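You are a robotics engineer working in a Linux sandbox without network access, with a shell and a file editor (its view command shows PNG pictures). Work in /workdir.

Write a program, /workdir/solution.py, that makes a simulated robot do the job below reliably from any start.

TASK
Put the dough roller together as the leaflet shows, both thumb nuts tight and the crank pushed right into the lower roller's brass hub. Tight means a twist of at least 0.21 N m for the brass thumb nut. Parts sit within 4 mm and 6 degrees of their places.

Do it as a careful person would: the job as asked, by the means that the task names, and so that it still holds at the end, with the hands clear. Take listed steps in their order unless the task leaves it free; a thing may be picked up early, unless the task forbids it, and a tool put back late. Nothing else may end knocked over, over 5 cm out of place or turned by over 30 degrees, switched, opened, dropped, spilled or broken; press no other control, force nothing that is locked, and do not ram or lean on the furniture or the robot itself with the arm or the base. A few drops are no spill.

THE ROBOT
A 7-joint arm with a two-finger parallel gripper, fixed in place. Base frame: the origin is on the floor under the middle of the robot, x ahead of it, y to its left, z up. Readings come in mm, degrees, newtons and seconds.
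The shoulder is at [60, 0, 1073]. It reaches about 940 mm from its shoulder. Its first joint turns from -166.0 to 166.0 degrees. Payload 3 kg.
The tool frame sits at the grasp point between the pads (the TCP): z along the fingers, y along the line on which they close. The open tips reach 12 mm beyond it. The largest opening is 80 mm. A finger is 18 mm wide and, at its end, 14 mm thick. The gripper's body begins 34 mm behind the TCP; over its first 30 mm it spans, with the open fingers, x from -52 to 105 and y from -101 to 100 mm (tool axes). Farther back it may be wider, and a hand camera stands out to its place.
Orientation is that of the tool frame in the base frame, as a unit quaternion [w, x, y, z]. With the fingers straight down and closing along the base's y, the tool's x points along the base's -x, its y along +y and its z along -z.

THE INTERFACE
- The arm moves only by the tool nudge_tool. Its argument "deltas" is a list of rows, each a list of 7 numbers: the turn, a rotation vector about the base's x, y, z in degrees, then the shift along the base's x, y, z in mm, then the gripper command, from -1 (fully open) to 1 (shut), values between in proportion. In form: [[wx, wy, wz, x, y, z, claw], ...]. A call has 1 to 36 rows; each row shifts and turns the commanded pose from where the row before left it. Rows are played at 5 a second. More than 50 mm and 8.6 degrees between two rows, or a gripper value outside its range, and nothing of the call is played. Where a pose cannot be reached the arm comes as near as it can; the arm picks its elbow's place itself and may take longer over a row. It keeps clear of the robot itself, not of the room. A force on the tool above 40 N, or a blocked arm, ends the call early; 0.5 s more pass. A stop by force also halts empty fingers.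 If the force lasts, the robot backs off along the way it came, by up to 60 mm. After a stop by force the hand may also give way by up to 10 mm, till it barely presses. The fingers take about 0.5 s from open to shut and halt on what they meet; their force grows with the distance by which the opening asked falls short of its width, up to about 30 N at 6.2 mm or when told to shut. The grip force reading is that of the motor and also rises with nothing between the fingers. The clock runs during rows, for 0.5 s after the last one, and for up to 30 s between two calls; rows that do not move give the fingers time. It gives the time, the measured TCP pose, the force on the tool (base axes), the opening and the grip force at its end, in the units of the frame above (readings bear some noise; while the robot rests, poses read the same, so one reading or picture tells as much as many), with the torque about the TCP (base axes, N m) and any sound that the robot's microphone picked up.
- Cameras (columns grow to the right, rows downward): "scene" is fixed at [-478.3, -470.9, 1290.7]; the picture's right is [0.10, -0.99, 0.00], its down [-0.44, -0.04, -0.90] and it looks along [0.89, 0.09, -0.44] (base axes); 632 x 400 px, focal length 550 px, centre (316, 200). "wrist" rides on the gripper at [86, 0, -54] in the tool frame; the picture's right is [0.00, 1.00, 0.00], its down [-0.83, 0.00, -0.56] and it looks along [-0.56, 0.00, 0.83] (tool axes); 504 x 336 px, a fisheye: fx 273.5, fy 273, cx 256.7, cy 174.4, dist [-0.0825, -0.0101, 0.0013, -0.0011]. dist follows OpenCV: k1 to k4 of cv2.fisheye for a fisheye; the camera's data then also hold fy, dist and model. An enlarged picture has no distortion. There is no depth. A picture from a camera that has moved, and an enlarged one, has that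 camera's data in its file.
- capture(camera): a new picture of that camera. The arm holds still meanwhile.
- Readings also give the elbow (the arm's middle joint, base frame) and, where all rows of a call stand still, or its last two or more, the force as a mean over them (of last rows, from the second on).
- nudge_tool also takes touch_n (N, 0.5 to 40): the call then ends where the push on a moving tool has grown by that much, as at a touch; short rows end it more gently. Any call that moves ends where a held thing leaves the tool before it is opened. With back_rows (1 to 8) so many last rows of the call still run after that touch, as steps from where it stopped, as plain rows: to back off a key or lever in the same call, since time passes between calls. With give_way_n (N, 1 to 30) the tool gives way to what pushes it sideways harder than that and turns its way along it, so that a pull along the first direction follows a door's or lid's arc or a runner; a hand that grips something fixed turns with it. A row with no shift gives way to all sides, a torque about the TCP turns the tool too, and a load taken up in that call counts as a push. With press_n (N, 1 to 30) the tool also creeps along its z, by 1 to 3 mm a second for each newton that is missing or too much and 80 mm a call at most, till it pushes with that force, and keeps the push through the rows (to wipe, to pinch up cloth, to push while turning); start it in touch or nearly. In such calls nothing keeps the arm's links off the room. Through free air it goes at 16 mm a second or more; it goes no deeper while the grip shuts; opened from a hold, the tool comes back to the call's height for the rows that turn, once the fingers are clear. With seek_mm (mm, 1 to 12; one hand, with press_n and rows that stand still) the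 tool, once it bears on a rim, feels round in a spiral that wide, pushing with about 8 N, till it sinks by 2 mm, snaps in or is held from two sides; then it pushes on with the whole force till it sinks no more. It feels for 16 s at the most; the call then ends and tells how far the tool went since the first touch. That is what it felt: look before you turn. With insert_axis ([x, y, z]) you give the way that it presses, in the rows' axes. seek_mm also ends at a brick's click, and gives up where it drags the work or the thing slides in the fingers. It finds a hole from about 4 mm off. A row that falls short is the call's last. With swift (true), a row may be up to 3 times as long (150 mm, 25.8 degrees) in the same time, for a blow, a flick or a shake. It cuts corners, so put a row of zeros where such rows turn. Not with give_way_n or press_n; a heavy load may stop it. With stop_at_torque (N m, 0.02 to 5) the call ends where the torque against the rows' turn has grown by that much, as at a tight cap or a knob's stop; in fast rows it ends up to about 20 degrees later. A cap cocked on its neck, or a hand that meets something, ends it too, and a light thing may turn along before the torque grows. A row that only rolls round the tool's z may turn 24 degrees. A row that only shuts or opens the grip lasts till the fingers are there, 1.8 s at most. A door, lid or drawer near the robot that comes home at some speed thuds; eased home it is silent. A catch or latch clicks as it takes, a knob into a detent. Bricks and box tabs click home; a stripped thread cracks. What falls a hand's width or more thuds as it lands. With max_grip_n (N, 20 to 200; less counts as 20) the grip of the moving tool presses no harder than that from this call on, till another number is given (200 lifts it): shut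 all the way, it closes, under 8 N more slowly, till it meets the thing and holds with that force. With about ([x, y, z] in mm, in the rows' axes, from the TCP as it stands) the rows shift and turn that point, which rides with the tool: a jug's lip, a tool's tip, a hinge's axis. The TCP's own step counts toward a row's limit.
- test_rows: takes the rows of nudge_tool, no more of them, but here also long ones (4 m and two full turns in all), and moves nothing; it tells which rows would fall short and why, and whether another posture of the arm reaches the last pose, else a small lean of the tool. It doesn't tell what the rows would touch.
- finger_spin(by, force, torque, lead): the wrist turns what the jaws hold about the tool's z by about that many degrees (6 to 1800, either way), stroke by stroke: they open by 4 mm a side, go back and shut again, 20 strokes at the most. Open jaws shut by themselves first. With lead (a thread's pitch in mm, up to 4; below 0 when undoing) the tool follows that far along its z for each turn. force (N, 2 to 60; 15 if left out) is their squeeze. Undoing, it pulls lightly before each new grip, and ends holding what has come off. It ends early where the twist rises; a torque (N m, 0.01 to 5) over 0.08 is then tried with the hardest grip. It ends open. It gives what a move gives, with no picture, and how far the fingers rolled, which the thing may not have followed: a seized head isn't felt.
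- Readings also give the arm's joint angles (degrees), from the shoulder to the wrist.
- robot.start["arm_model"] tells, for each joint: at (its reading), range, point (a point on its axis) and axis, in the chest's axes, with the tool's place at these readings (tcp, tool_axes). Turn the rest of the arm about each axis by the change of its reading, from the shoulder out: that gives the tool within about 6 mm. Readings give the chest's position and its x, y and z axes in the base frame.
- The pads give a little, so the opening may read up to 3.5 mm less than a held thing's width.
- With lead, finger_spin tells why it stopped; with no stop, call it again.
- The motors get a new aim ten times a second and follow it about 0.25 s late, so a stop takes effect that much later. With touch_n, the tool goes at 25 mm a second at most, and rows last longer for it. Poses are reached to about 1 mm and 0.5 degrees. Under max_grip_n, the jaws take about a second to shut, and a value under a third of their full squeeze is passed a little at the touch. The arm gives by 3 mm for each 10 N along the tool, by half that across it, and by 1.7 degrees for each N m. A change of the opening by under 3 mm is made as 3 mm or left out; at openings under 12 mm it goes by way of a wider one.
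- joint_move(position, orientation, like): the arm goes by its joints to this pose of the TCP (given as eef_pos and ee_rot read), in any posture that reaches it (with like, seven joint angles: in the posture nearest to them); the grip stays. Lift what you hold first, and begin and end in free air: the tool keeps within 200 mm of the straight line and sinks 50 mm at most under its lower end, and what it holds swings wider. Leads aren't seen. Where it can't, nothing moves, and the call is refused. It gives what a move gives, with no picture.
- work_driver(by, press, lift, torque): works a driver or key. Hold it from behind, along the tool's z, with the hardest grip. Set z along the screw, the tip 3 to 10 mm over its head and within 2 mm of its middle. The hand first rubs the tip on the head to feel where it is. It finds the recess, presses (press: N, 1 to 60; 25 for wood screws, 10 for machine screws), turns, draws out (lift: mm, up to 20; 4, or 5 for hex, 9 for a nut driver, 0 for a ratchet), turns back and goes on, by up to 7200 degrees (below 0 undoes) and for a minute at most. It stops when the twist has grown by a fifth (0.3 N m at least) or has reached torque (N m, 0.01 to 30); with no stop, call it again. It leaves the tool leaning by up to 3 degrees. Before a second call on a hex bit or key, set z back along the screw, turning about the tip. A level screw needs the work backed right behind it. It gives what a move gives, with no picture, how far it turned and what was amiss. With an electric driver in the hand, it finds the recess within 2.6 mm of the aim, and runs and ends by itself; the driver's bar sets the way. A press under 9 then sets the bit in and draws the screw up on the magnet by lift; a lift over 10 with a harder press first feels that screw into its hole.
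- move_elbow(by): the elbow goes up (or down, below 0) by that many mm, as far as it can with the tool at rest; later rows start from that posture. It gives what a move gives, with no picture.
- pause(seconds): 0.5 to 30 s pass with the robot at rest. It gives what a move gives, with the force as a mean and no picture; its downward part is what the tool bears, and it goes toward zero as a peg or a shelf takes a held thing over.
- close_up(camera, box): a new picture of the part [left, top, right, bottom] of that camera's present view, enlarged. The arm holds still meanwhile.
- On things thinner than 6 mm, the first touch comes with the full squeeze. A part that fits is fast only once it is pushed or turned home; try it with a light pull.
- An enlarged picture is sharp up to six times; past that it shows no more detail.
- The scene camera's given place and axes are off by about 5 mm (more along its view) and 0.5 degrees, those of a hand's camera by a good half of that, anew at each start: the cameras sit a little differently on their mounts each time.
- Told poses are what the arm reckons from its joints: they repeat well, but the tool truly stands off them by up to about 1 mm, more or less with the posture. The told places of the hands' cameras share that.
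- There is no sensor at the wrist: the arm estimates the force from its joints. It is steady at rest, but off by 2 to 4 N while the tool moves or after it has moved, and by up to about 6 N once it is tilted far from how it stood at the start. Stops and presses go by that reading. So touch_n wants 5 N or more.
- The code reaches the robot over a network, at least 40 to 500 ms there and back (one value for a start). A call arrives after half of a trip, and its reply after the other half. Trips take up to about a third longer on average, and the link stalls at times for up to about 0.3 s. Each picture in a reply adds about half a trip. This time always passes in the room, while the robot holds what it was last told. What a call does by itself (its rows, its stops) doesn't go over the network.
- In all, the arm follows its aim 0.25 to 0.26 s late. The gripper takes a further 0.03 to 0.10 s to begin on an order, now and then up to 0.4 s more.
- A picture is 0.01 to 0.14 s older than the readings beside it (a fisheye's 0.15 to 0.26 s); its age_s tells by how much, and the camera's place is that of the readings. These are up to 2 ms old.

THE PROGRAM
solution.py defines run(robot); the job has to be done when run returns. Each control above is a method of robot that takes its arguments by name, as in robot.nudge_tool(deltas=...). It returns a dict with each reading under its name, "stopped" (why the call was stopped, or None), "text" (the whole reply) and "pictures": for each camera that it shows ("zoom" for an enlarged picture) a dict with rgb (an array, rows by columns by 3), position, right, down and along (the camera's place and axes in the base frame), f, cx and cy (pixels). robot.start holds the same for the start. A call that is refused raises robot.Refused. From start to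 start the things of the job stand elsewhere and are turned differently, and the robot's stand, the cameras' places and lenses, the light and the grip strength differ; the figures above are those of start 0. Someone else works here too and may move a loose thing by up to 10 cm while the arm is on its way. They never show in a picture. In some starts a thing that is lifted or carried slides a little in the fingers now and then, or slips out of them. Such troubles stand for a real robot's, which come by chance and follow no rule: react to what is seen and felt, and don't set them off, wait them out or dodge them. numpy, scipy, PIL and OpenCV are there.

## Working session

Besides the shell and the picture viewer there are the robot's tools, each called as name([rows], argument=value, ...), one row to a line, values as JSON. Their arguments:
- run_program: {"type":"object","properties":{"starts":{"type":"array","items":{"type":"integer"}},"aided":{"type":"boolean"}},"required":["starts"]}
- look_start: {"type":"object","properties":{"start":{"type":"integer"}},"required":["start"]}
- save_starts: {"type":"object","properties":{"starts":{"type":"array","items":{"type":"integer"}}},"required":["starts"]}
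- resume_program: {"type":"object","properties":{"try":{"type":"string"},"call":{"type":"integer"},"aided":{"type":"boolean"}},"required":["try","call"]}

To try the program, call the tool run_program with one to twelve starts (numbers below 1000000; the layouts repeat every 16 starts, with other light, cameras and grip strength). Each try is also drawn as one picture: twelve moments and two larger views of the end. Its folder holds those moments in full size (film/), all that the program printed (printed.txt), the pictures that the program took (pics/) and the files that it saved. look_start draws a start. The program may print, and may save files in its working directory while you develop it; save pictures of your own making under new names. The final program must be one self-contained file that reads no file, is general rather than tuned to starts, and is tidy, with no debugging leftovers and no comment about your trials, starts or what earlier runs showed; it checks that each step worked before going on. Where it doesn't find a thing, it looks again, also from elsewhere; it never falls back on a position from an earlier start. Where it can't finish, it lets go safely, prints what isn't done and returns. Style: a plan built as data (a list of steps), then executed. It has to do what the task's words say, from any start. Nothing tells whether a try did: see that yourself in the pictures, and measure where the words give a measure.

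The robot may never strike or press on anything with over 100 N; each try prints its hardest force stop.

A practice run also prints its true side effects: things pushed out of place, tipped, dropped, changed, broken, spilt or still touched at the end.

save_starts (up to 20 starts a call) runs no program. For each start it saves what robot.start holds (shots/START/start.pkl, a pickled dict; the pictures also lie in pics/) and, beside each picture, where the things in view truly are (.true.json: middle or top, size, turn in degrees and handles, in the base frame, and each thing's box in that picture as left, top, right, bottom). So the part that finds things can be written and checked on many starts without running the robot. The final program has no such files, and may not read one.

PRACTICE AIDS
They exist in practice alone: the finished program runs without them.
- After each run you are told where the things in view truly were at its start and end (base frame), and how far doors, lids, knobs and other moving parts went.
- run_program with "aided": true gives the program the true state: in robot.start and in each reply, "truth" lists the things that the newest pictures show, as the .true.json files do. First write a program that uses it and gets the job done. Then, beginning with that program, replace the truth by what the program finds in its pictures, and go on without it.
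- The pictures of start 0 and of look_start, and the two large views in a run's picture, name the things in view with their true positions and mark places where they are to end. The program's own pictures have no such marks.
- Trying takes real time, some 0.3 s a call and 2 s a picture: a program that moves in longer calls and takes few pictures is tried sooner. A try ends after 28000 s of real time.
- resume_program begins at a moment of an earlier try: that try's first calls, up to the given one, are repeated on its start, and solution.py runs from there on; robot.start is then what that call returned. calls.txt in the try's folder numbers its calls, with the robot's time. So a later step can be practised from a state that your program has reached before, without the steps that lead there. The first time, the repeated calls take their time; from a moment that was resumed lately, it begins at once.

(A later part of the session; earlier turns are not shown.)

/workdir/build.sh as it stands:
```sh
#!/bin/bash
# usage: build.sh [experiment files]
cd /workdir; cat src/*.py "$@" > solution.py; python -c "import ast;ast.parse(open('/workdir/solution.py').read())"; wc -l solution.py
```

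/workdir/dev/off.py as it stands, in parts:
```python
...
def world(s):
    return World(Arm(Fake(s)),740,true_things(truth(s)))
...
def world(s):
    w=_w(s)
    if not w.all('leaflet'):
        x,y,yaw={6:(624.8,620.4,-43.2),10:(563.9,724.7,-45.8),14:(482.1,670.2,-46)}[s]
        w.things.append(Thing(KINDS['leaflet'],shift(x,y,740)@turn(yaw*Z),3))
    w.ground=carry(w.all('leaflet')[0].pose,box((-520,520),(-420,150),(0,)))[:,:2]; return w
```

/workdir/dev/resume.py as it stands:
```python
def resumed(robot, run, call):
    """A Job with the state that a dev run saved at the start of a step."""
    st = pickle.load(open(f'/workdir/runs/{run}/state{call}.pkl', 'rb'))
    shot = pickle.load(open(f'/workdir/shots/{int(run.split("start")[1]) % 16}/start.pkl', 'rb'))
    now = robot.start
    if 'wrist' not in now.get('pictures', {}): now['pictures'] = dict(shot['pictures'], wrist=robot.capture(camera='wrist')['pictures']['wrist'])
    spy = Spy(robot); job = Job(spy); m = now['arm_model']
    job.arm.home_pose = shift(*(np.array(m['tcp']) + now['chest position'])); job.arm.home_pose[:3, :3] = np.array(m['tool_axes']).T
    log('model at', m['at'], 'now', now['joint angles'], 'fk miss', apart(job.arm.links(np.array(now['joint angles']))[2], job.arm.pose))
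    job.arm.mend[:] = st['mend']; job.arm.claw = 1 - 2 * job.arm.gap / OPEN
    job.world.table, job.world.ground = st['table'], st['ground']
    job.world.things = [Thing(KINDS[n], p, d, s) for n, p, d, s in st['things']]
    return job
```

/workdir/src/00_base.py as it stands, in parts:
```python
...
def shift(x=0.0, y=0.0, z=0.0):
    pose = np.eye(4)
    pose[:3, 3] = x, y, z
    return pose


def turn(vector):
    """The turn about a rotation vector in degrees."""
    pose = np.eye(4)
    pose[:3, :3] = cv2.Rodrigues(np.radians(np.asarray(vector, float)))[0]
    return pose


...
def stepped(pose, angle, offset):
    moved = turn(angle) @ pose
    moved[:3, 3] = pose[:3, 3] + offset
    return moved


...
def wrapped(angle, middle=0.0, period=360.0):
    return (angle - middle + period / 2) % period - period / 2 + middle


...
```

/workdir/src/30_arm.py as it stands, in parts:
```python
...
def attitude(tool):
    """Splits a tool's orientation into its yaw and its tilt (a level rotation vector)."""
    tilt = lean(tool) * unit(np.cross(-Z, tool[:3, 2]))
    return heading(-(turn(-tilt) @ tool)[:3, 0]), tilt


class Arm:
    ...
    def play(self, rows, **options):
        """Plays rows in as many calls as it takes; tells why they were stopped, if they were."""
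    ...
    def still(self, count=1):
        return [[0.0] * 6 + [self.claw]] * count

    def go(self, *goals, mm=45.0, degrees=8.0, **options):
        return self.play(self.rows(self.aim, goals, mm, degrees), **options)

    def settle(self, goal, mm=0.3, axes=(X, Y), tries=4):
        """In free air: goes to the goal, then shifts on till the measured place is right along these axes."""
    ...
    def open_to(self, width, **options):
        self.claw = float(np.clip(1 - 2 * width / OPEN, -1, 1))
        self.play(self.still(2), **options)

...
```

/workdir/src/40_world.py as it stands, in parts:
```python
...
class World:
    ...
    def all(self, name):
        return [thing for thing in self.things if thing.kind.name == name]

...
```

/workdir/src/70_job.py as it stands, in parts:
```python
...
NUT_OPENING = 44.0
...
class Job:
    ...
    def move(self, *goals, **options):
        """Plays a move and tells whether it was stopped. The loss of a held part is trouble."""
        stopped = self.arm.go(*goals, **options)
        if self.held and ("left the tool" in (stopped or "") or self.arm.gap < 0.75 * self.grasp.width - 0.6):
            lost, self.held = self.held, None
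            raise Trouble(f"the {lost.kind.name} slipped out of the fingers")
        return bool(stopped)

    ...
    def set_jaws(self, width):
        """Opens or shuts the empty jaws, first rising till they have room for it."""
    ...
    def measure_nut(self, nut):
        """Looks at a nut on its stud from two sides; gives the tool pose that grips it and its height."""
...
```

```bash
cd /workdir && for f in dev/e2.py dev/e3.py dev/e4.py dev/e5.py; do echo "== $f"; cat $f | cut -c1-220; done | head -120; for d in runs/031_* runs/024_* runs/023_*; do echo -n "$d: "; grep -E "spin #.*force': 60" $d/log.txt | sed -E "s/.*rolled ([0-9]+)\.0 (None|the twist|it turns).*/\1\2/; s/None/-/; s/the twist/T/; s/it turns/S/" | tr '\n' ' '; echo; done
```

```text
== dev/e2.py

def run(robot):
    sys.stdout = open('log.txt', 'w', buffering=1)
    arm = Arm(robot); rng = np.random.default_rng(0)
    goal = shift(470, 200, 960) @ downward(40, 8)
    cmd = [arm.pose.copy()]
    def cgo(*goals, **k):
        mm = k.pop('mm', 45); extra = k.pop('still', 0)
        arm.play(arm.rows(cmd[0], goals, mm) + arm.still(extra), **k); cmd[0] = goals[-1]
    def err(g):
        a, o = step_between(g, arm.pose); return np.r_[o, a]
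    cgo(*arm.arc(arm.pose, goal))
    def rnd(): return shift(*rng.normal(0, 15, 3)) @ goal @ turn(rng.normal(0, 5, 3))
    for name in ('plain', 'still5', 'down', 'ring', 'ringrot'):
        E = []
        for k in range(6):
            if name == 'plain': cgo(rnd(), goal)
            if name == 'still5': cgo(rnd(), goal, still=6)
            if name == 'down': cgo(rnd(), shift(z=12) @ goal); cgo(goal, mm=4)
            if name == 'ring':
                cgo(rnd(), goal, *[shift(*(np.array([1, 1, 1]) * a)) @ goal for a in (2, -1.6, 1.3, -1, .8, -.6, .4, -.2, 0)])
            if name == 'ringrot':
                cgo(rnd(), goal, *[shift(*(np.array([1, 1, 1]) * a)) @ goal @ turn(np.array([1, -1, 1]) * a * .4) for a in np.repeat((2, -1.6, 1.3, -1, .8, -.6, .4, -.2, 0), 2)])
            E.append(err(goal))
        print(name, 'mean', np.mean(E, 0), 'sd', np.std(E, 0))
    for trial in range(4):
        cgo(rnd()); bias = np.zeros(6); out = []
        for k in range(4):
            g = shift(*bias[:3]) @ goal; g[:3, :3] = (turn(bias[3:]) @ goal)[:3, :3]
            cgo(shift(z=8) @ g, shift(z=4) @ g, shift(z=2) @ g, g); e = err(goal); bias -= e; print('comp', k, e)
        for dz in (1.5, 3, 6, 12):
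            cgo(shift(z=-dz) @ g, mm=1.5); print('   on', dz, err(shift(z=-dz) @ goal))
== dev/e3.py

def run(robot):
    arm, F = resume(robot)
    base = lambda t: shift(*tpose(t)[:3, 3]) @ turn(Z * bearing(arm, tpose(t)))
    seats = [shift(85 * s, 26 * s, 166.6) @ turn(Z * (bearing(arm, F) - heading(F[:3, 0]))) for s in (1, -1)]
    def tr(name):
        for t in robot.capture(camera='wrist')['truth']:
            if name in t['name'] and t['centre'][2] > 800: print('   ', {k: v for k, v in t.items() if k not in ('box', 'size', 'name')})
    def spin(by, torque):
        t = time.time(); r = arm.note(robot.finger_spin(by=by, force=15, torque=torque, lead=1.25)); arm.claw = 1 - 2 * 44 / 80
        print('spin', by, torque, r['fingers rolled'], r['strokes'], r['stopped'], r['wrist_torque'], 'real', round(time.time() - t), [l for l in r['text'].split('\n') if 'sound' in l or 'hear' in l])
        return r['fingers rolled'] if not r['stopped'] else 9999
    def height(k):
        N = F @ seats[k]; transit(arm, N @ shift(z=50) @ downward(0), 960)
        v = arm.look(carry(N, box((-22, 22), (-22, 22), (0, 30))))
        f = fit(NUT, N @ shift(z=1), [v], (.4, .4, 3, .5, .5, 0)); print('height', six(inverse(N) @ f.pose), f.support); draw(v, [(NUT, f.pose)], 'h')
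        return f.pose
    def again(k, torque):
        N = height(k); arm.settle(N @ shift(z=22) @ downward(0)); arm.go(N @ shift(z=15.5) @ downward(0), touch_n=8); spin(720, torque); tr('nut'); tr('plate')
    for k in (0, 1):
        G = pick(arm, NUT, base(things('nut')[k]), shift(z=16) @ downward(0), 44, 'nut', base=base)
        G, F2 = over_seat(arm, NUT, G, F, seats[k], 20)
        lower(arm, G, F, seats[k], 17.5, 3)
        h = (inverse(F @ seats[k]) @ arm.pose @ G)[2, 3]
        left = (h - .8) / 1.25 * 360
        while left > 20: left -= spin(min(left, 900), 0.08)
        height(k); tr('nut'); tr('plate')
    again(0, .1); again(1, .3); again(0, .3); again(1, .3)
    height(0); height(1)
    # the socket
    arm.open_to(80)
    H = F @ shift(HUB_END, 0, 89.5)
    for pitch, d in ((-10, 170), (-25, 200)):
        transit(arm, aimed(H[:3, 3], heading(F[:3, 0]) + 180, pitch, d)); state(arm)
        arm.look(carry(H, box((-20, 5), (-15, 15), (-15, 15))))
== dev/e4.py

def run(robot):
    arm, F = resume(robot); arm.open_to(80)
    H = F @ shift(HUB_END, 0, 90); views = []
    for yaw, pitch, d in ((160, -20, 170), (200, -20, 170)):
        transit(arm, aimed(H[:3, 3], heading(F[:3, 0]) + yaw, pitch, d), 980); state(arm)
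        views.append(arm.look(carry(H, box((-28, 5), (-15, 15), (-15, 15)))))
    f = max((fit(SOCKET, H @ turn(a * X), views, (2, 1, 1, 10, .3, .3)) for a in range(-45, 45, 15)), key=lambda f: f.support)
    print('socket', six(inverse(H) @ f.pose), f.support); H = f.pose
    for v in views: draw(v, [(SOCKET, H)], 'socket')
    base = lambda t: tpose(t) @ shift(-42, -27, 8)
    G = pick(arm, CRANK, base(things('crank')[0]), shift(52, 54, 5) @ downward(180), 36, 'crank', base=base, slack=(2, .5, 1, 3, 3, 1))
    seat = inverse(F) @ H
    at = lambda x: H @ shift(x) @ inverse(G)
    transit(arm, at(15), 990)
    G, v = in_hand(arm, CRANK, G, (1, .5, 1, 2, 2, 1), extra=carry(H, box((-28, 5), (-15, 15), (-15, 15))), others=[(SOCKET, H)])
    arm.settle(at(3), axes=(H[:3, 1], H[:3, 2]))
    def show(tag):
        print(tag, six(inverse(H) @ arm.pose @ G), 'F', H[:3, :3].T @ arm.reply.get('mean force', arm.force), 'T', H[:3, :3].T @ arm.reply['wrist_torque'], (arm.reply['stopped'] or '')[:50], [l for l in arm.reply['text']
    def pic():
        arm.look(carry(H, box((-28, 45), (-15, 25), (-15, 15))))
    arm.play(arm.still(3)); show('before'); pic()
    arm.go(shift(*(-32 * H[:3, 0])) @ arm.aim, touch_n=7, mm=2); show('touch'); pic()
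    for k in range(8):
        arm.play(arm.rows(arm.aim, [shift(*(-1.5 * H[:3, 0])) @ arm.aim]) + arm.still(3)); show('step')
        if np.linalg.norm(arm.reply['mean force']) > 22: break
    pic()
    arm.open_to(36); show('open'); pic()
    arm.go(shift(z=60) @ arm.pose); pic()
    robot.pause(seconds=5); pic()
    for t in robot.capture(camera='wrist')['truth']:
        if t['name'][:5] in ('crank', 'drive', 'dough'): print({k: v for k, v in t.items() if k not in ('box',)})
== dev/e5.py

def run(robot):
    arm, F = resume(robot); arm.open_to(80)
    H = F @ shift(HUB_END, 0, 90); views = []
    for yaw, pitch, d in ((160, -20, 170), (200, -20, 170)):
        transit(arm, aimed(H[:3, 3], heading(F[:3, 0]) + yaw, pitch, d), 980); state(arm)
        views.append(arm.look(carry(H, box((-28, 5), (-15, 15), (-15, 15)))))
    f = max((fit(SOCKET, H @ turn(a * X), views, (2, 1, 1, 10, .3, .3)) for a in range(-45, 45, 15)), key=lambda f: f.support)
    print('socket', six(inverse(H) @ f.pose), f.support); H = f.pose
    for v in views: draw(v, [(SOCKET, H)], 'socket')
    base = lambda t: tpose(t) @ shift(-42, -27, 8)
    G = pick(arm, CRANK, base(things('crank')[0]), shift(52, 54, 5) @ downward(180), 36, 'crank', base=base, slack=(2, .5, 1, 3, 3, 1))
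    seat = inverse(F) @ H
    at = lambda x: H @ shift(x) @ inverse(G)
    transit(arm, at(15), 990)
    G, v = in_hand(arm, CRANK, G, (1, .5, 1, 2, 2, 1), extra=carry(H, box((-28, 5), (-15, 15), (-15, 15))), others=[(SOCKET, H)])
    arm.settle(at(3), axes=(H[:3, 1], H[:3, 2]))
runs/031_start100: 2T 1T 2T 11T 
runs/031_start103: 55T 48T 63T 52T 0T 46T 0T 46T 
runs/031_start104: 150- 150- 104T 11T 22T 17T 
runs/031_start107: 150- 63T 104T 22T 0T 22T 
runs/031_start108: 150- 150- 150- 150- 150- 150- 150- 150- 150- 150- 
runs/031_start110: 103T 1T 2T 1T 
runs/031_start111: 150- 150- 64T 17T 2T 150- 150- 150- 
runs/031_start113: 150- 150- 150- 150- 150- 150- 150- 150- 
runs/031_start96: 45T 150- 150- 56T 1T 17T 
runs/031_start99: 150- 150- 150- 150- 150- 150- 150- 150- 
runs/024_start64: 
runs/024_start65: 
runs/024_start66: 
runs/024_start67: 
runs/024_start68: 
runs/024_start75: 
runs/024_start77: 
runs/024_start79: 
runs/023_start48: 
runs/023_start49: 
runs/023_start50: 
runs/023_start51: 
runs/023_start54: 
runs/023_start59: 
runs/023_start61: 
runs/023_start63: 
```

```bash
cd /workdir && cat > dev/twist.py <<'EOF'


def run(robot):
    import glob, os
    start = int(os.getcwd().split('start')[-1].split('_')[0])
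    folder = f'031_start{start}'
    call = max(int(p.split('state')[-1][:-4]) for p in glob.glob(f'/workdir/runs/{folder}/state*.pkl'))
    job = resumed(robot, folder, call)
    arm = job.arm
    job.set_jaws(NUT_OPENING)
    def angle(nut):
        ts = [t for t in robot.capture(camera='wrist')['truth'] if 'nut' in t['name']]
        t = min(ts, key=lambda t: np.linalg.norm(np.array(t['centre']) - nut.middle))
        return t
    nut = job.world.all('thumb nut')[0]
    tool, height = job.measure_nut(nut)
    print(angle(nut))
    arm.settle(shift(z=14) @ tool)
    job.move(shift(z=-14) @ arm.aim, mm=5)
    arm.open_to(0); arm.play(arm.still(3))
    print(robot.pause(seconds=1)['text'])
    print('rest', [robot.pause(seconds=0.5)['wrist_torque'][2] for _ in range(12)])
    for step, count in ((-2, 30), (2, 40)):
        out = []
        for k in range(count):
            arm.play([[0, 0, step, 0, 0, 0, arm.claw]])
            out.append(arm.reply['wrist_torque'][2])
            if k % 10 == 9:
                t = angle(nut); print(step, 'gap', arm.gap, 'mean %.2f' % np.mean(out[-10:]), out[-10:], {k: v for k, v in t.items() if 'turn' in k or 'yaw' in k})
    arm.open_to(NUT_OPENING)
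    job.move(shift(z=25) @ arm.aim, mm=15)
EOF
./build.sh dev/trace.py dev/resume.py dev/twist.py
```

```text
1956 solution.py
```

resume_program(try="031_start108", call=564, aided=true)

```text
start 108: the program ran to its end; ended at 1512 s after 105 calls; force stops 0; side effects: none; picture: runs/033_start108/film.png
truly, at the start (base frame, mm): dough roller frame middle [447.0, 563.0, 831.0], turned -52.0 degrees; steel flour pan middle [700.0, 383.0, 750.0], turned -167.0 degrees; cream bearing block middle [190.0, 638.0, 763.0], turned -154.0 degrees; cream bearing block middle [89.0, 608.0, 763.0], turned -177.0 degrees; cream bearing block middle [230.0, 468.0, 763.0], turned 7.0 degrees; cream bearing block middle [392.0, 418.0, 763.0], turned 104.0 degrees; black pressure pad middle [170.0, 500.0, 748.0], turned 113.0 degrees; black pressure pad middle [209.0, 578.0, 748.0], turned -167.0 degrees; drive roller middle [185.0, 742.0, 768.0], turned -42.0 degrees; plain roller middle [226.0, 805.0, 768.0], turned -42.0 degrees; green bridge plate middle [562.0, 294.0, 752.0], turned -45.0 degrees; crank with a red handle middle [283.0, 378.0, 748.0], turned -88.0 degrees; brass thumb nut middle [401.0, 309.0, 748.0], turned -29.0 degrees; brass thumb nut middle [592.0, 132.0, 748.0], turned -13.0 degrees
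truly, at the end (base frame, mm): dough roller frame middle [446.0, 563.0, 831.0], turned -52.0 degrees; steel flour pan middle [446.0, 562.0, 773.0], turned -52.0 degrees; cream bearing block middle [393.0, 630.0, 861.0], turned -52.0 degrees; cream bearing block middle [394.0, 629.0, 814.0], turned 128.0 degrees; cream bearing block middle [499.0, 495.0, 861.0], turned -52.0 degrees; cream bearing block middle [499.0, 495.0, 814.0], turned -52.0 degrees; black pressure pad middle [393.0, 630.0, 892.0], turned 128.0 degrees; black pressure pad middle [499.0, 496.0, 893.0], turned 128.0 degrees; drive roller middle [453.0, 553.0, 830.0], turned -52.0 degrees; plain roller middle [447.0, 562.0, 877.0], turned -52.0 degrees; green bridge plate middle [445.0, 563.0, 913.0], turned 128.0 degrees; crank with a red handle middle [283.0, 378.0, 748.0], turned -88.0 degrees; brass thumb nut middle [373.0, 614.0, 915.0], turned -134.0 degrees; brass thumb nut middle [519.0, 512.0, 915.0], turned 172.0 degrees; leaflet middle [541.0, 852.0, 873.0], turned -51.0 degrees
{'name': 'brass thumb nut', 'centre': [519.0, 512.0, 915.0], 'size': [30.0, 29.0, 17.0], 'yaw': 170.0, 'tilt': 0, 'foot_top_z': [907.0, 924.0]}
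time_s: 1434.3
eef_pos: [518.6, 511.4, 923.8]
ee_rot: [0.001, -0.409, 0.912, 0.0]
ft_force: [0.6, -1.2, 1.0]
mean force: [0.71, -1.29, 1.04]
wrist_torque: [-0.07, -0.2, 0.0]
finger_gap: 29.5
grip_force: 19.8
joint angles: [60.6, 33.9, -14.8, 93.5, 10.1, 53.8, -6.0]
elbow: [197.1, 201.1, 1291.0]
chest position: [0.0, -0.0, 1073.0]
chest axes: [[1.0, 0.0, 0.0], [0.0, 1.0, 0.0], [0.0, 0.0, 1.0]]
rest [-0.01, 0.12, -0.08, 0.04, -0.02, -0.09, 0.16, 0.11, -0.08, 0.07, -0.01, 0.1]
-2 gap 28.6 mean 0.04 [0.2, 0.14, 0.06, 0.03, 0.1, 0.05, -0.12, -0.01, -0.07, -0.02] {'yaw': 170.0}
-2 gap 29.7 mean 0.21 [0.12, 0.33, 0.2, 0.27, 0.23, 0.25, 0.23, 0.14, 0.13, 0.18] {'yaw': 170.0}
-2 gap 28.4 mean 0.06 [0.22, 0.11, 0.17, 0.01, 0.11, 0.05, -0.03, -0.12, -0.11, 0.19] {'yaw': 170.0}
2 gap 29.7 mean -0.26 [-0.27, -0.32, -0.22, -0.24, -0.24, -0.3, -0.28, -0.34, -0.19, -0.23] {'yaw': 171.0}
2 gap 28.4 mean -0.21 [-0.33, -0.24, -0.26, -0.24, -0.07, -0.16, -0.07, -0.08, -0.11, -0.58] {'yaw': 171.0}
2 gap 29.7 mean -0.34 [-0.51, -0.39, -0.46, -0.3, -0.42, -0.35, -0.31, -0.22, -0.14, -0.25] {'yaw': 172.0}
2 gap 28.8 mean -0.12 [-0.13, 0.04, -0.07, -0.06, 0.01, 0.03, 0.02, -0.22, -0.41, -0.4] {'yaw': 172.0}
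```

```bash
cd /workdir && cat > dev/twist.py <<'EOF'


def run(robot):
    import glob, os
    start = int(os.getcwd().split('start')[-1].split('_')[0])
    folder = f'031_start{start}'
    call = max(int(p.split('state')[-1][:-4]) for p in glob.glob(f'/workdir/runs/{folder}/state*.pkl'))
    job = resumed(robot, folder, call)
    arm = job.arm
    job.set_jaws(NUT_OPENING)
    def angle(nut):
        ts = [t for t in robot.capture(camera='wrist')['truth'] if 'nut' in t['name']]
        return min(ts, key=lambda t: np.linalg.norm(np.array(t['centre']) - nut.middle))
    for nut in job.world.all('thumb nut'):
        tool, height = job.measure_nut(nut)
        print(height, angle(nut))
        arm.settle(shift(z=14) @ tool)
        job.move(shift(z=-14) @ arm.aim, mm=5)
        print('open', [robot.pause(seconds=0.5)['wrist_torque'][2] for _ in range(4)])
        arm.open_to(0); arm.play(arm.still(3))
        print('grip', arm.reply['grip_force'], 'rest', [robot.pause(seconds=0.5)['wrist_torque'][2] for _ in range(8)], angle(nut)['yaw'])
        for step, count in ((-2, 40),):
            out = []
            for k in range(count):
                arm.play([[0, 0, step, 0, 0, 0, arm.claw]])
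                out.append(arm.reply['wrist_torque'][2])
                if k % 5 == 4:
                    print(step, 'gap', arm.gap, 'mean %.2f' % np.mean(out[-5:]), out[-5:], angle(nut)['yaw'])
        arm.open_to(NUT_OPENING)
        job.move(shift(z=25) @ arm.aim, mm=15)
EOF
./build.sh dev/trace.py dev/resume.py dev/twist.py; grep -E "spin #|nut height" runs/031_start100/log.txt
```

```text
1955 solution.py
 708   nut height 8.2 [85.  26.1]
 778     spin #355 {'by': 900.0, 'force': 15, 'torque': 0.4, 'lead': 1.25} rolled 900.0 None [0.04, -0.05, -0.13]
 786   nut height 4.9 [85.  26.3]
 872     spin #365 {'by': 900.0, 'force': 15, 'torque': 0.4, 'lead': 1.25} rolled 900.0 None [0.11, -0.09, -0.2]
 882   nut height 2.1 [85.2 25.9]
 942     spin #378 {'by': 432.0327117634217, 'force': 15, 'torque': 0.4, 'lead': 1.25} rolled 432.0 None [0.01, -0.11, -0.15]
 951   nut height 0.4 [85.1 26.1]
 958   nut height 8.6 [-84.5 -26.2]
1047     spin #395 {'by': 900.0, 'force': 15, 'torque': 0.4, 'lead': 1.25} rolled 900.0 None [0.25, 0.0, -0.41]
1057   nut height 5.2 [-84.5 -26. ]
1153     spin #408 {'by': 900.0, 'force': 15, 'torque': 0.4, 'lead': 1.25} rolled 781.0 None [0.13, -0.33, -0.15]
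1162   nut height 2.5 [-84.8 -26.2]
1213     spin #421 {'by': 557.7436324059483, 'force': 15, 'torque': 0.4, 'lead': 1.25} rolled 134.0 it turns too hard, or the strokes slip, at about 0.33 N m [0.18, 0.11, 0.07]
1220   nut height 1.6 [-84.9 -26.3]
1279     spin #434 {'by': 281.02658260723473, 'force': 15, 'torque': 0.4, 'lead': 1.25} rolled 133.0 the twist at the wrist rose to the torque asked for [0.19, -0.31, -0.1]
1303   nut height 1.0 [-85.  -26.2]
1325   nut height 0.8 [84.9 26.2]
1362     spin #449 {'by': 150.0, 'force': 60, 'torque': 0.4, 'lead': 1.25} rolled 2.0 the twist at the wrist rose to the torque asked for [0.03, -0.17, -0.23]
1386   nut height 1.0 [-84.7 -26.2]
1428     spin #459 {'by': 150.0, 'force': 60, 'torque': 0.4, 'lead': 1.25} rolled 1.0 the twist at the wrist rose to the torque asked for [0.33, -0.09, 0.09]
1443   nut height 0.8 [85.  26.3]
1477     spin #469 {'by': 150.0, 'force': 60, 'torque': 0.4, 'lead': 1.25} rolled 2.0 the twist at the wrist rose to the torque asked for [-0.02, -0.12, -0.1]
1496   nut height 1.1 [-84.6 -26.3]
1532     spin #482 {'by': 150.0, 'force': 60, 'torque': 0.4, 'lead': 1.25} rolled 11.0 the twist at the wrist rose to the torque asked for [-0.09, -0.02, -0.12]
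```

resume_program(try="031_start100", call=493, aided=true)

```text
start 100: the program ran to its end; ended at 1359 s after 150 calls; force stops 0; side effects: none; picture: runs/034_start100/film.png
truly, at the start (base frame, mm): dough roller frame middle [396.0, 528.0, 831.0], turned -57.0 degrees; steel flour pan middle [754.0, 415.0, 750.0], turned 177.0 degrees; cream bearing block middle [243.0, 398.0, 763.0], turned -90.0 degrees; cream bearing block middle [137.0, 482.0, 763.0], turned -148.0 degrees; cream bearing block middle [12.0, 618.0, 763.0], turned -21.0 degrees; cream bearing block middle [81.0, 636.0, 763.0], turned -105.0 degrees; black pressure pad middle [209.0, 507.0, 748.0], turned 82.0 degrees; black pressure pad middle [7.0, 706.0, 748.0], turned -152.0 degrees; drive roller middle [222.0, 728.0, 768.0], turned -53.0 degrees; plain roller middle [273.0, 783.0, 768.0], turned -53.0 degrees; green bridge plate middle [548.0, 287.0, 752.0], turned -27.0 degrees; crank with a red handle middle [403.0, 257.0, 748.0], turned 137.0 degrees; brass thumb nut middle [506.0, 164.0, 748.0], turned -52.0 degrees; brass thumb nut middle [651.0, 134.0, 748.0], turned -23.0 degrees
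truly, at the end (base frame, mm): dough roller frame middle [396.0, 528.0, 831.0], turned -57.0 degrees; steel flour pan middle [396.0, 528.0, 773.0], turned 123.0 degrees; cream bearing block middle [349.0, 598.0, 861.0], turned -56.0 degrees; cream bearing block middle [443.0, 457.0, 814.0], turned -57.0 degrees; cream bearing block middle [349.0, 599.0, 814.0], turned 123.0 degrees; black pressure pad middle [349.0, 599.0, 893.0], turned 123.0 degrees; drive roller middle [403.0, 518.0, 830.0], turned -57.0 degrees; plain roller middle [395.0, 528.0, 877.0], turned -57.0 degrees; green bridge plate middle [396.0, 530.0, 913.0], turned 123.0 degrees; crank with a red handle middle [403.0, 257.0, 748.0], turned 137.0 degrees; brass thumb nut middle [327.0, 585.0, 916.0], turned 24.0 degrees; brass thumb nut middle [464.0, 471.0, 915.0], turned -97.0 degrees; wooden roller cradle middle [243.0, 760.0, 755.0], turned -53.0 degrees; leaflet middle [567.0, 731.0, 873.0], turned -44.0 degrees
0.09159975837633283 {'name': 'brass thumb nut', 'centre': [464.0, 471.0, 915.0], 'size': [30.0, 29.0, 17.0], 'yaw': -98.0, 'tilt': 1, 'foot_top_z': [906.0, 924.0]}
open [0.0, 0.0, 0.0, 0.01]
grip 33.1 rest [-0.28, -0.28, -0.23, -0.28, -0.29, -0.29, -0.3, -0.28] -97.0
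-2 gap 29.0 mean 0.13 [-0.37, 0.29, 0.25, 0.28, 0.22] -97.0
-2 gap 29.7 mean -0.07 [-0.04, -0.01, -0.14, -0.06, -0.1] -97.0
-2 gap 29.0 mean -0.18 [-0.06, -0.11, -0.09, -0.22, -0.44] -97.0
-2 gap 28.3 mean -0.26 [-0.43, -0.43, -0.47, -0.25, 0.26] -97.0
-2 gap 29.4 mean 0.16 [0.35, 0.34, 0.1, -0.04, 0.06] -97.0
-2 gap 29.7 mean -0.11 [-0.05, 0.08, -0.18, -0.18, -0.21] -97.0
-2 gap 28.7 mean -0.27 [-0.12, -0.39, -0.19, -0.15, -0.48] -97.0
-2 gap 29.0 mean -0.12 [-0.59, -0.18, 0.04, 0.12, 0.01] -97.0
0.8716830625205603 {'name': 'brass thumb nut', 'centre': [327.0, 584.0, 916.0], 'size': [30.0, 29.0, 17.0], 'yaw': 85.0, 'tilt': 0, 'foot_top_z': [907.0, 924.0]}
open [-0.01, -0.01, -0.02, -0.02]
grip 33.5 rest [-0.02, -0.02, -0.04, -0.05, -0.04, -0.04, -0.03, -0.04] 85.0
-2 gap 29.0 mean -0.01 [0.06, 0.07, -0.02, -0.12, -0.04] 84.0
-2 gap 28.3 mean 0.14 [-0.14, -0.03, 0.13, 0.4, 0.34] 82.0
-2 gap 28.3 mean 0.27 [0.23, 0.41, 0.22, 0.32, 0.16] 73.0
-2 gap 28.3 mean 0.24 [0.19, 0.33, 0.11, 0.3, 0.27] 63.0
-2 gap 28.3 mean 0.41 [0.35, 0.42, 0.46, 0.35, 0.48] 54.0
-2 gap 28.3 mean 0.37 [0.42, 0.24, 0.42, 0.52, 0.25] 44.0
-2 gap 28.3 mean 0.40 [0.45, 0.47, 0.39, 0.33, 0.37] 34.0
-2 gap 28.3 mean 0.54 [0.48, 0.49, 0.47, 0.63, 0.61] 24.0
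```

```bash
cd /workdir && cat > dev/twist.py <<'EOF'


def run(robot):
    import glob, os
    start = int(os.getcwd().split('start')[-1].split('_')[0])
    folder = f'031_start{start}'
    call = max(int(p.split('state')[-1][:-4]) for p in glob.glob(f'/workdir/runs/{folder}/state*.pkl'))
    job = resumed(robot, folder, call)
    arm = job.arm
    job.set_jaws(NUT_OPENING)
    def angle(nut):
        ts = [t for t in robot.capture(camera='wrist')['truth'] if 'nut' in t['name']]
        return min(ts, key=lambda t: np.linalg.norm(np.array(t['centre']) - nut.middle))['yaw']
    def twist(n=3):
        return np.mean([robot.pause(seconds=0.5)['wrist_torque'][2] for _ in range(n)])
    nut = job.world.all('thumb nut')[1]
    tool, height = job.measure_nut(nut)
    tool = tool @ turn(-40 * Z)
    arm.settle(shift(z=14) @ tool)
    job.move(shift(z=-14) @ arm.aim, mm=5)
    home = arm.aim
    def trial(level, by=60):
        zero = twist(2)
        arm.open_to(0); arm.play(arm.still(2))
        base = twist() - zero
        y0, a0 = attitude(arm.pose)[0], angle(nut)
        stopped = arm.go(stepped(arm.aim, -by * Z, 0), degrees=3, stop_at_torque=float(max(0.02, level - base)))
        print('level', level, 'base %.2f' % base, 'rolled %.0f' % wrapped(y0 - attitude(arm.pose)[0]), 'stop' if stopped else '----', 'after %.2f' % (twist() - zero), 'gap', arm.gap, 'nut', a0, angle(nut), [l for l in arm.reply['text'].split('\n') if 'heard' in l])
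        if stopped and level == 0.25: print(stopped)
        arm.open_to(NUT_OPENING); arm.go(home)
    for level in (0.25, 0.3, 0.35): trial(level)
    for k in range(3):
        a0 = angle(nut); arm.go(stepped(home, -60 * Z, 0)); arm.open_to(0); arm.go(home, degrees=4); arm.open_to(NUT_OPENING); print('undone', a0, angle(nut))
    for level in (0.1, 0.1, 0.15, 0.15, 0.2, 0.2, 0.25, 0.25, 0.3, 0.3, 0.35, 0.35, 0.4, 0.4, 0.5, 0.5, 0.6, 0.6, 1, 1): trial(level)
    job.move(shift(z=25) @ arm.aim, mm=15)
EOF
./build.sh dev/trace.py dev/resume.py dev/twist.py
```

```text
1960 solution.py
```

resume_program(try="031_start100", call=493, aided=true)

```text
start 100: the program ran to its end; ended at 1646 s after 376 calls; force stops 0; side effects: none; picture: runs/035_start100/film.png
truly, at the start (base frame, mm): dough roller frame middle [396.0, 528.0, 831.0], turned -57.0 degrees; steel flour pan middle [754.0, 415.0, 750.0], turned 177.0 degrees; cream bearing block middle [243.0, 398.0, 763.0], turned -90.0 degrees; cream bearing block middle [137.0, 482.0, 763.0], turned -148.0 degrees; cream bearing block middle [12.0, 618.0, 763.0], turned -21.0 degrees; cream bearing block middle [81.0, 636.0, 763.0], turned -105.0 degrees; black pressure pad middle [209.0, 507.0, 748.0], turned 82.0 degrees; black pressure pad middle [7.0, 706.0, 748.0], turned -152.0 degrees; drive roller middle [222.0, 728.0, 768.0], turned -53.0 degrees; plain roller middle [273.0, 783.0, 768.0], turned -53.0 degrees; green bridge plate middle [548.0, 287.0, 752.0], turned -27.0 degrees; crank with a red handle middle [403.0, 257.0, 748.0], turned 137.0 degrees; brass thumb nut middle [506.0, 164.0, 748.0], turned -52.0 degrees; brass thumb nut middle [651.0, 134.0, 748.0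], turned -23.0 degrees
truly, at the end (base frame, mm): dough roller frame middle [395.0, 528.0, 831.0], turned -56.0 degrees; steel flour pan middle [395.0, 528.0, 773.0], turned 123.0 degrees; cream bearing block middle [348.0, 598.0, 861.0], turned -56.0 degrees; cream bearing block middle [442.0, 457.0, 814.0], turned -56.0 degrees; cream bearing block middle [348.0, 599.0, 814.0], turned 124.0 degrees; black pressure pad middle [348.0, 599.0, 893.0], turned 123.0 degrees; drive roller middle [402.0, 518.0, 830.0], turned -56.0 degrees; plain roller middle [395.0, 529.0, 877.0], turned -56.0 degrees; green bridge plate middle [396.0, 529.0, 913.0], turned 124.0 degrees; crank with a red handle middle [403.0, 257.0, 748.0], turned 137.0 degrees; brass thumb nut middle [326.0, 584.0, 916.0], turned 6.0 degrees; brass thumb nut middle [464.0, 472.0, 915.0], turned -96.0 degrees; wooden roller cradle middle [243.0, 760.0, 755.0], turned -53.0 degrees; leaflet middle [567.0, 731.0, 873.0], turned -44.0 degrees
level 0.25 base 0.00 rolled 1 stop after -0.17 gap 29.4 nut 85.0 85.0 []
stopped in row 2: the torque grew by the amount asked; the commanded pose is now the measured one
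level 0.3 base -0.04 rolled 23 stop after -0.39 gap 28.3 nut 85.0 84.0 []
level 0.35 base 0.04 rolled 1 stop after -0.24 gap 29.4 nut 84.0 84.0 []
undone 84.0 141.0
undone 141.0 -159.0
undone -159.0 -110.0
level 0.1 base 0.07 rolled 0 stop after 0.22 gap 28.3 nut -110.0 -110.0 []
level 0.1 base -0.02 rolled 0 stop after -0.11 gap 28.3 nut -111.0 -111.0 []
level 0.15 base 0.01 rolled 0 stop after -0.16 gap 28.3 nut -111.0 -111.0 []
level 0.15 base -0.01 rolled 1 stop after 0.02 gap 28.3 nut -111.0 -111.0 []
level 0.2 base -0.02 rolled 0 stop after -0.01 gap 28.3 nut -111.0 -112.0 []
level 0.2 base -0.03 rolled 18 stop after -0.14 gap 28.3 nut -112.0 -129.0 []
level 0.25 base -0.01 rolled 32 stop after -0.01 gap 29.4 nut -129.0 -161.0 []
stopped in row 12: the torque grew by the amount asked; the commanded pose is now the measured one
level 0.25 base -0.03 rolled 3 stop after -0.12 gap 29.0 nut -161.0 -159.0 []
stopped in row 3: the torque grew by the amount asked; the commanded pose is now the measured one
level 0.3 base -0.01 rolled 5 stop after 0.31 gap 29.0 nut -159.0 -157.0 []
level 0.3 base 0.00 rolled 3 stop after 0.12 gap 28.7 nut -157.0 -155.0 []
level 0.35 base 0.03 rolled 15 stop after 0.00 gap 28.3 nut -155.0 -162.0 []
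level 0.35 base -0.06 rolled 30 stop after 0.03 gap 28.3 nut -162.0 -176.0 []
level 0.4 base 0.01 rolled 3 stop after 0.35 gap 28.7 nut -176.0 178.0 []
level 0.4 base -0.02 rolled 59 ---- after -0.01 gap 28.3 nut 178.0 119.0 []
level 0.5 base 0.08 rolled 4 stop after 0.13 gap 29.4 nut 119.0 114.0 []
level 0.5 base 0.01 rolled 60 ---- after -0.10 gap 28.3 nut 114.0 81.0 []
level 0.6 base 0.05 rolled 7 stop after 0.04 gap 29.4 nut 81.0 79.0 []
level 0.6 base 0.12 rolled 59 ---- after 0.28 gap 28.3 nut 79.0 47.0 []
level 1 base 0.10 rolled 59 ---- after 0.42 gap 28.3 nut 47.0 11.0 []
level 1 base 0.00 rolled 60 ---- after -0.19 gap 28.3 nut 11.0 6.0 []
```

resume_program(try="031_start108", call=564, aided=true)

```text
start 108: the program ran to its end; ended at 1895 s after 378 calls; force stops 0; side effects: none; picture: runs/036_start108/film.png
truly, at the start (base frame, mm): dough roller frame middle [447.0, 563.0, 831.0], turned -52.0 degrees; steel flour pan middle [700.0, 383.0, 750.0], turned -167.0 degrees; cream bearing block middle [190.0, 638.0, 763.0], turned -154.0 degrees; cream bearing block middle [89.0, 608.0, 763.0], turned -177.0 degrees; cream bearing block middle [230.0, 468.0, 763.0], turned 7.0 degrees; cream bearing block middle [392.0, 418.0, 763.0], turned 104.0 degrees; black pressure pad middle [170.0, 500.0, 748.0], turned 113.0 degrees; black pressure pad middle [209.0, 578.0, 748.0], turned -167.0 degrees; drive roller middle [185.0, 742.0, 768.0], turned -42.0 degrees; plain roller middle [226.0, 805.0, 768.0], turned -42.0 degrees; green bridge plate middle [562.0, 294.0, 752.0], turned -45.0 degrees; crank with a red handle middle [283.0, 378.0, 748.0], turned -88.0 degrees; brass thumb nut middle [401.0, 309.0, 748.0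], turned -29.0 degrees; brass thumb nut middle [592.0, 132.0, 748.0], turned -13.0 degrees
truly, at the end (base frame, mm): dough roller frame middle [446.0, 563.0, 831.0], turned -52.0 degrees; steel flour pan middle [446.0, 562.0, 773.0], turned -52.0 degrees; cream bearing block middle [393.0, 629.0, 861.0], turned -52.0 degrees; cream bearing block middle [393.0, 629.0, 814.0], turned 128.0 degrees; cream bearing block middle [498.0, 496.0, 814.0], turned -52.0 degrees; black pressure pad middle [393.0, 630.0, 892.0], turned 128.0 degrees; drive roller middle [453.0, 553.0, 830.0], turned -52.0 degrees; plain roller middle [446.0, 562.0, 877.0], turned -52.0 degrees; green bridge plate middle [445.0, 563.0, 913.0], turned 128.0 degrees; crank with a red handle middle [283.0, 378.0, 748.0], turned -88.0 degrees; brass thumb nut middle [373.0, 614.0, 915.0], turned -134.0 degrees; brass thumb nut middle [519.0, 512.0, 915.0], turned 171.0 degrees; wooden roller cradle middle [201.0, 777.0, 755.0], turned -42.0 degrees; leaflet middle [541.0, 852.0, 873.0], turned -51.0 degrees
level 0.25 base -0.07 rolled 22 stop after 0.15 gap 28.4 nut -134.0 -134.0 []
stopped in row 10: the torque grew by the amount asked; the commanded pose is now the measured one
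level 0.3 base -0.00 rolled 22 stop after 0.26 gap 28.4 nut -134.0 -134.0 []
level 0.35 base 0.02 rolled 59 ---- after 0.24 gap 28.6 nut -134.0 -134.0 []
undone -134.0 -78.0
undone -78.0 -18.0
undone -18.0 31.0
level 0.1 base 0.01 rolled 8 stop after 0.04 gap 28.4 nut 31.0 23.0 []
level 0.1 base -0.03 rolled 27 stop after -0.06 gap 28.4 nut 23.0 4.0 []
level 0.15 base 0.01 rolled 5 stop after 0.03 gap 29.3 nut 4.0 -1.0 []
level 0.15 base 0.06 rolled 5 stop after 0.06 gap 28.6 nut -1.0 -8.0 []
level 0.2 base -0.05 rolled 16 stop after 0.13 gap 28.4 nut -7.0 -21.0 []
level 0.2 base -0.01 rolled 60 ---- after -0.07 gap 28.3 nut -21.0 -65.0 []
level 0.25 base 0.04 rolled 8 stop after -0.04 gap 29.5 nut -65.0 -73.0 []
stopped in row 4: the torque grew by the amount asked; the commanded pose is now the measured one
level 0.25 base 0.05 rolled 2 stop after 0.05 gap 28.6 nut -73.0 -76.0 []
stopped in row 2: the torque grew by the amount asked; the commanded pose is now the measured one
level 0.3 base 0.05 rolled 17 stop after 0.11 gap 28.4 nut -76.0 -93.0 []
level 0.3 base -0.00 rolled 57 stop after 0.13 gap 29.0 nut -93.0 -128.0 []
level 0.35 base -0.01 rolled 19 stop after 0.01 gap 28.4 nut -128.0 -131.0 []
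level 0.35 base 0.03 rolled 59 ---- after 0.12 gap 28.6 nut -131.0 -134.0 []
level 0.4 base 0.03 rolled 22 stop after 0.27 gap 28.3 nut -134.0 -134.0 []
level 0.4 base -0.00 rolled 59 ---- after 0.14 gap 28.6 nut -134.0 -134.0 []
level 0.5 base -0.03 rolled 59 ---- after -0.00 gap 28.6 nut -134.0 -134.0 []
level 0.5 base 0.07 rolled 25 stop after 0.12 gap 28.7 nut -134.0 -134.0 []
level 0.6 base 0.07 rolled 59 ---- after 0.35 gap 28.6 nut -134.0 -134.0 []
level 0.6 base 0.07 rolled 59 ---- after 0.38 gap 28.6 nut -134.0 -134.0 []
level 1 base 0.12 rolled 60 ---- after 0.20 gap 28.6 nut -134.0 -134.0 []
level 1 base 0.06 rolled 59 ---- after 0.37 gap 28.6 nut -134.0 -134.0 []
```

```bash
cd /workdir && cat > dev/twist.py <<'EOF'


def run(robot):
    import glob, os
    start = int(os.getcwd().split('start')[-1].split('_')[0])
    folder = f'031_start{start}'
    call = max(int(p.split('state')[-1][:-4]) for p in glob.glob(f'/workdir/runs/{folder}/state*.pkl'))
    job = resumed(robot, folder, call)
    arm = job.arm
    job.set_jaws(NUT_OPENING)
    def angle(nut):
        ts = [t for t in robot.capture(camera='wrist')['truth'] if 'nut' in t['name']]
        return min(ts, key=lambda t: np.linalg.norm(np.array(t['centre']) - nut.middle))['yaw']
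    def twist(n=3):
        return np.mean([robot.pause(seconds=0.5)['wrist_torque'][2] for _ in range(n)])
    for nut in job.world.all('thumb nut')[::-1]:
        tool, height = job.measure_nut(nut)
        tool = tool @ turn(-100 * Z)
        arm.settle(shift(z=14) @ tool)
        job.move(shift(z=-14) @ arm.aim, mm=5)
        home = arm.aim
        a0 = angle(nut); arm.go(stepped(home, -110 * Z, 0)); arm.open_to(0); arm.go(home, degrees=4); arm.open_to(NUT_OPENING); print('undone', a0, angle(nut))
        for stroke in range(2):
            zero = twist(3); arm.open_to(0); out = []
            for k in range(14):
                row = []
                for j in range(5):
                    arm.play([[0, 0, -2, 0, 0, 0, 1]]); row.append(arm.reply['wrist_torque'][2] - zero)
                out.append('%d:%.2f/%.1f' % (angle(nut), np.mean(row), arm.gap))
            print(*out, 'grip', arm.reply['grip_force'])
            arm.open_to(NUT_OPENING); arm.go(home)
        job.move(shift(z=25) @ arm.aim, mm=15)
EOF
./build.sh dev/trace.py dev/resume.py dev/twist.py
```

```text
1957 solution.py
```

resume_program(try="031_start100", call=493, aided=true)

```text
start 100: the program ran to its end; ended at 1561 s after 392 calls; force stops 0; side effects: none; picture: runs/037_start100/film.png
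truly, at the start (base frame, mm): dough roller frame middle [396.0, 528.0, 831.0], turned -57.0 degrees; steel flour pan middle [754.0, 415.0, 750.0], turned 177.0 degrees; cream bearing block middle [243.0, 398.0, 763.0], turned -90.0 degrees; cream bearing block middle [137.0, 482.0, 763.0], turned -148.0 degrees; cream bearing block middle [12.0, 618.0, 763.0], turned -21.0 degrees; cream bearing block middle [81.0, 636.0, 763.0], turned -105.0 degrees; black pressure pad middle [209.0, 507.0, 748.0], turned 82.0 degrees; black pressure pad middle [7.0, 706.0, 748.0], turned -152.0 degrees; drive roller middle [222.0, 728.0, 768.0], turned -53.0 degrees; plain roller middle [273.0, 783.0, 768.0], turned -53.0 degrees; green bridge plate middle [548.0, 287.0, 752.0], turned -27.0 degrees; crank with a red handle middle [403.0, 257.0, 748.0], turned 137.0 degrees; brass thumb nut middle [506.0, 164.0, 748.0], turned -52.0 degrees; brass thumb nut middle [651.0, 134.0, 748.0], turned -23.0 degrees
truly, at the end (base frame, mm): dough roller frame middle [396.0, 528.0, 831.0], turned -57.0 degrees; steel flour pan middle [396.0, 528.0, 773.0], turned 123.0 degrees; cream bearing block middle [349.0, 598.0, 861.0], turned -57.0 degrees; cream bearing block middle [442.0, 457.0, 814.0], turned -56.0 degrees; cream bearing block middle [442.0, 457.0, 861.0], turned -57.0 degrees; cream bearing block middle [349.0, 599.0, 814.0], turned 123.0 degrees; black pressure pad middle [349.0, 599.0, 893.0], turned 123.0 degrees; black pressure pad middle [442.0, 457.0, 893.0], turned 122.0 degrees; drive roller middle [403.0, 518.0, 830.0], turned -57.0 degrees; plain roller middle [395.0, 528.0, 877.0], turned -57.0 degrees; green bridge plate middle [396.0, 529.0, 913.0],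 turned 123.0 degrees; crank with a red handle middle [403.0, 257.0, 748.0], turned 137.0 degrees; brass thumb nut middle [327.0, 585.0, 915.0], turned -1.0 degrees; brass thumb nut middle [464.0, 471.0, 915.0], turned -97.0 degrees; leaflet middle [567.0, 731.0, 873.0], turned -44.0 degrees; wooden roller cradle middle [243.0, 760.0, 755.0], turned -53.0 degrees
undone 85.0 -166.0
-169:0.18/28.3 -179:0.29/28.3 172:0.33/28.3 162:0.47/28.3 152:0.35/28.3 142:0.29/28.3 132:0.25/28.3 122:0.39/28.3 112:0.44/28.3 102:0.31/28.3 93:0.35/28.3 83:0.31/28.3 74:0.40/28.3 64:0.46/28.3 grip 33.5
62:0.29/29.4 62:0.06/29.4 62:0.02/28.3 55:0.24/28.3 45:0.19/28.3 35:0.27/28.3 25:0.48/28.3 21:0.38/29.0 20:0.26/29.4 19:0.03/29.0 19:0.01/28.3 12:0.53/28.3 1:0.44/28.3 -1:0.33/29.0 grip 32.8
undone -98.0 -97.0
-97:0.41/29.4 -97:0.29/29.4 -97:0.21/28.3 -97:0.52/29.0 -97:0.39/29.4 -97:0.16/29.0 -97:0.25/28.3 -97:0.59/29.4 -97:0.24/29.4 -97:0.08/28.3 -97:0.45/29.0 -97:0.44/29.4 -97:0.23/29.0 -97:0.10/28.3 grip 31.8
-97:0.45/29.4 -97:0.21/29.0 -97:0.18/28.3 -97:0.57/29.0 -97:0.23/29.4 -97:0.18/28.7 -97:0.18/28.3 -97:0.38/29.0 -97:0.26/29.4 -97:-0.11/28.3 -97:0.51/28.7 -97:0.31/29.4 -97:0.06/29.0 -97:0.11/28.3 grip 32.9
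```

resume_program(try="031_start108", call=564, aided=true)

```text
start 108: the program ran to its end; ended at 1773 s after 398 calls; force stops 0; side effects: none; picture: runs/038_start108/film.png
truly, at the start (base frame, mm): dough roller frame middle [447.0, 563.0, 831.0], turned -52.0 degrees; steel flour pan middle [700.0, 383.0, 750.0], turned -167.0 degrees; cream bearing block middle [190.0, 638.0, 763.0], turned -154.0 degrees; cream bearing block middle [89.0, 608.0, 763.0], turned -177.0 degrees; cream bearing block middle [230.0, 468.0, 763.0], turned 7.0 degrees; cream bearing block middle [392.0, 418.0, 763.0], turned 104.0 degrees; black pressure pad middle [170.0, 500.0, 748.0], turned 113.0 degrees; black pressure pad middle [209.0, 578.0, 748.0], turned -167.0 degrees; drive roller middle [185.0, 742.0, 768.0], turned -42.0 degrees; plain roller middle [226.0, 805.0, 768.0], turned -42.0 degrees; green bridge plate middle [562.0, 294.0, 752.0], turned -45.0 degrees; crank with a red handle middle [283.0, 378.0, 748.0], turned -88.0 degrees; brass thumb nut middle [401.0, 309.0, 748.0], turned -29.0 degrees; brass thumb nut middle [592.0, 132.0, 748.0], turned -13.0 degrees
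truly, at the end (base frame, mm): dough roller frame middle [446.0, 563.0, 831.0], turned -52.0 degrees; steel flour pan middle [446.0, 562.0, 773.0], turned -52.0 degrees; cream bearing block middle [393.0, 629.0, 861.0], turned -52.0 degrees; cream bearing block middle [394.0, 629.0, 814.0], turned 128.0 degrees; cream bearing block middle [498.0, 495.0, 861.0], turned -52.0 degrees; cream bearing block middle [498.0, 495.0, 814.0], turned -52.0 degrees; black pressure pad middle [393.0, 629.0, 892.0], turned 128.0 degrees; black pressure pad middle [498.0, 496.0, 893.0], turned 128.0 degrees; drive roller middle [453.0, 553.0, 830.0], turned -52.0 degrees; plain roller middle [447.0, 562.0, 877.0], turned -52.0 degrees; green bridge plate middle [445.0, 563.0, 913.0], turned 128.0 degrees; crank with a red handle middle [283.0, 378.0, 748.0], turned -88.0 degrees; brass thumb nut middle [373.0, 614.0, 915.0], turned -134.0 degrees; brass thumb nut middle [519.0, 512.0, 915.0], turned 169.0 degrees; leaflet middle [541.0, 852.0, 873.0], turned -51.0 degrees
undone -134.0 -54.0
-63:0.09/28.4 -73:0.07/28.4 -83:0.08/28.4 -93:0.13/28.4 -102:0.10/28.4 -112:0.11/28.4 -122:0.03/28.4 -131:0.02/28.6 -133:0.13/29.4 -133:0.05/29.7 -133:-0.11/29.1 -134:-0.12/28.6 -134:0.03/29.5 -134:-0.04/29.5 grip 19.8
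-134:0.06/28.4 -134:0.29/29.4 -134:0.20/29.5 -134:0.12/28.8 -134:0.22/28.8 -134:0.14/29.5 -134:0.03/29.5 -134:-0.11/28.4 -134:0.31/29.3 -134:0.17/29.7 -134:0.09/29.1 -134:0.09/28.7 -134:0.25/29.5 -134:0.19/29.5 grip 20.0
undone 170.0 171.0
171:0.05/28.8 170:0.24/29.0 170:0.17/29.7 170:0.09/29.4 170:0.08/28.4 170:0.39/29.3 170:0.26/29.7 170:0.07/29.0 170:0.17/28.8 170:0.32/29.5 170:0.22/29.5 170:0.13/28.6 170:0.32/29.3 170:0.21/29.7 grip 20.0
170:0.00/28.8 170:0.16/29.0 170:0.17/29.7 170:0.10/29.4 170:0.01/28.4 170:0.25/29.4 170:0.04/29.7 170:-0.14/29.0 170:-0.01/28.8 170:0.09/29.5 170:-0.03/29.5 170:-0.12/28.6 169:0.13/29.3 169:0.07/29.7 grip 20.4
```

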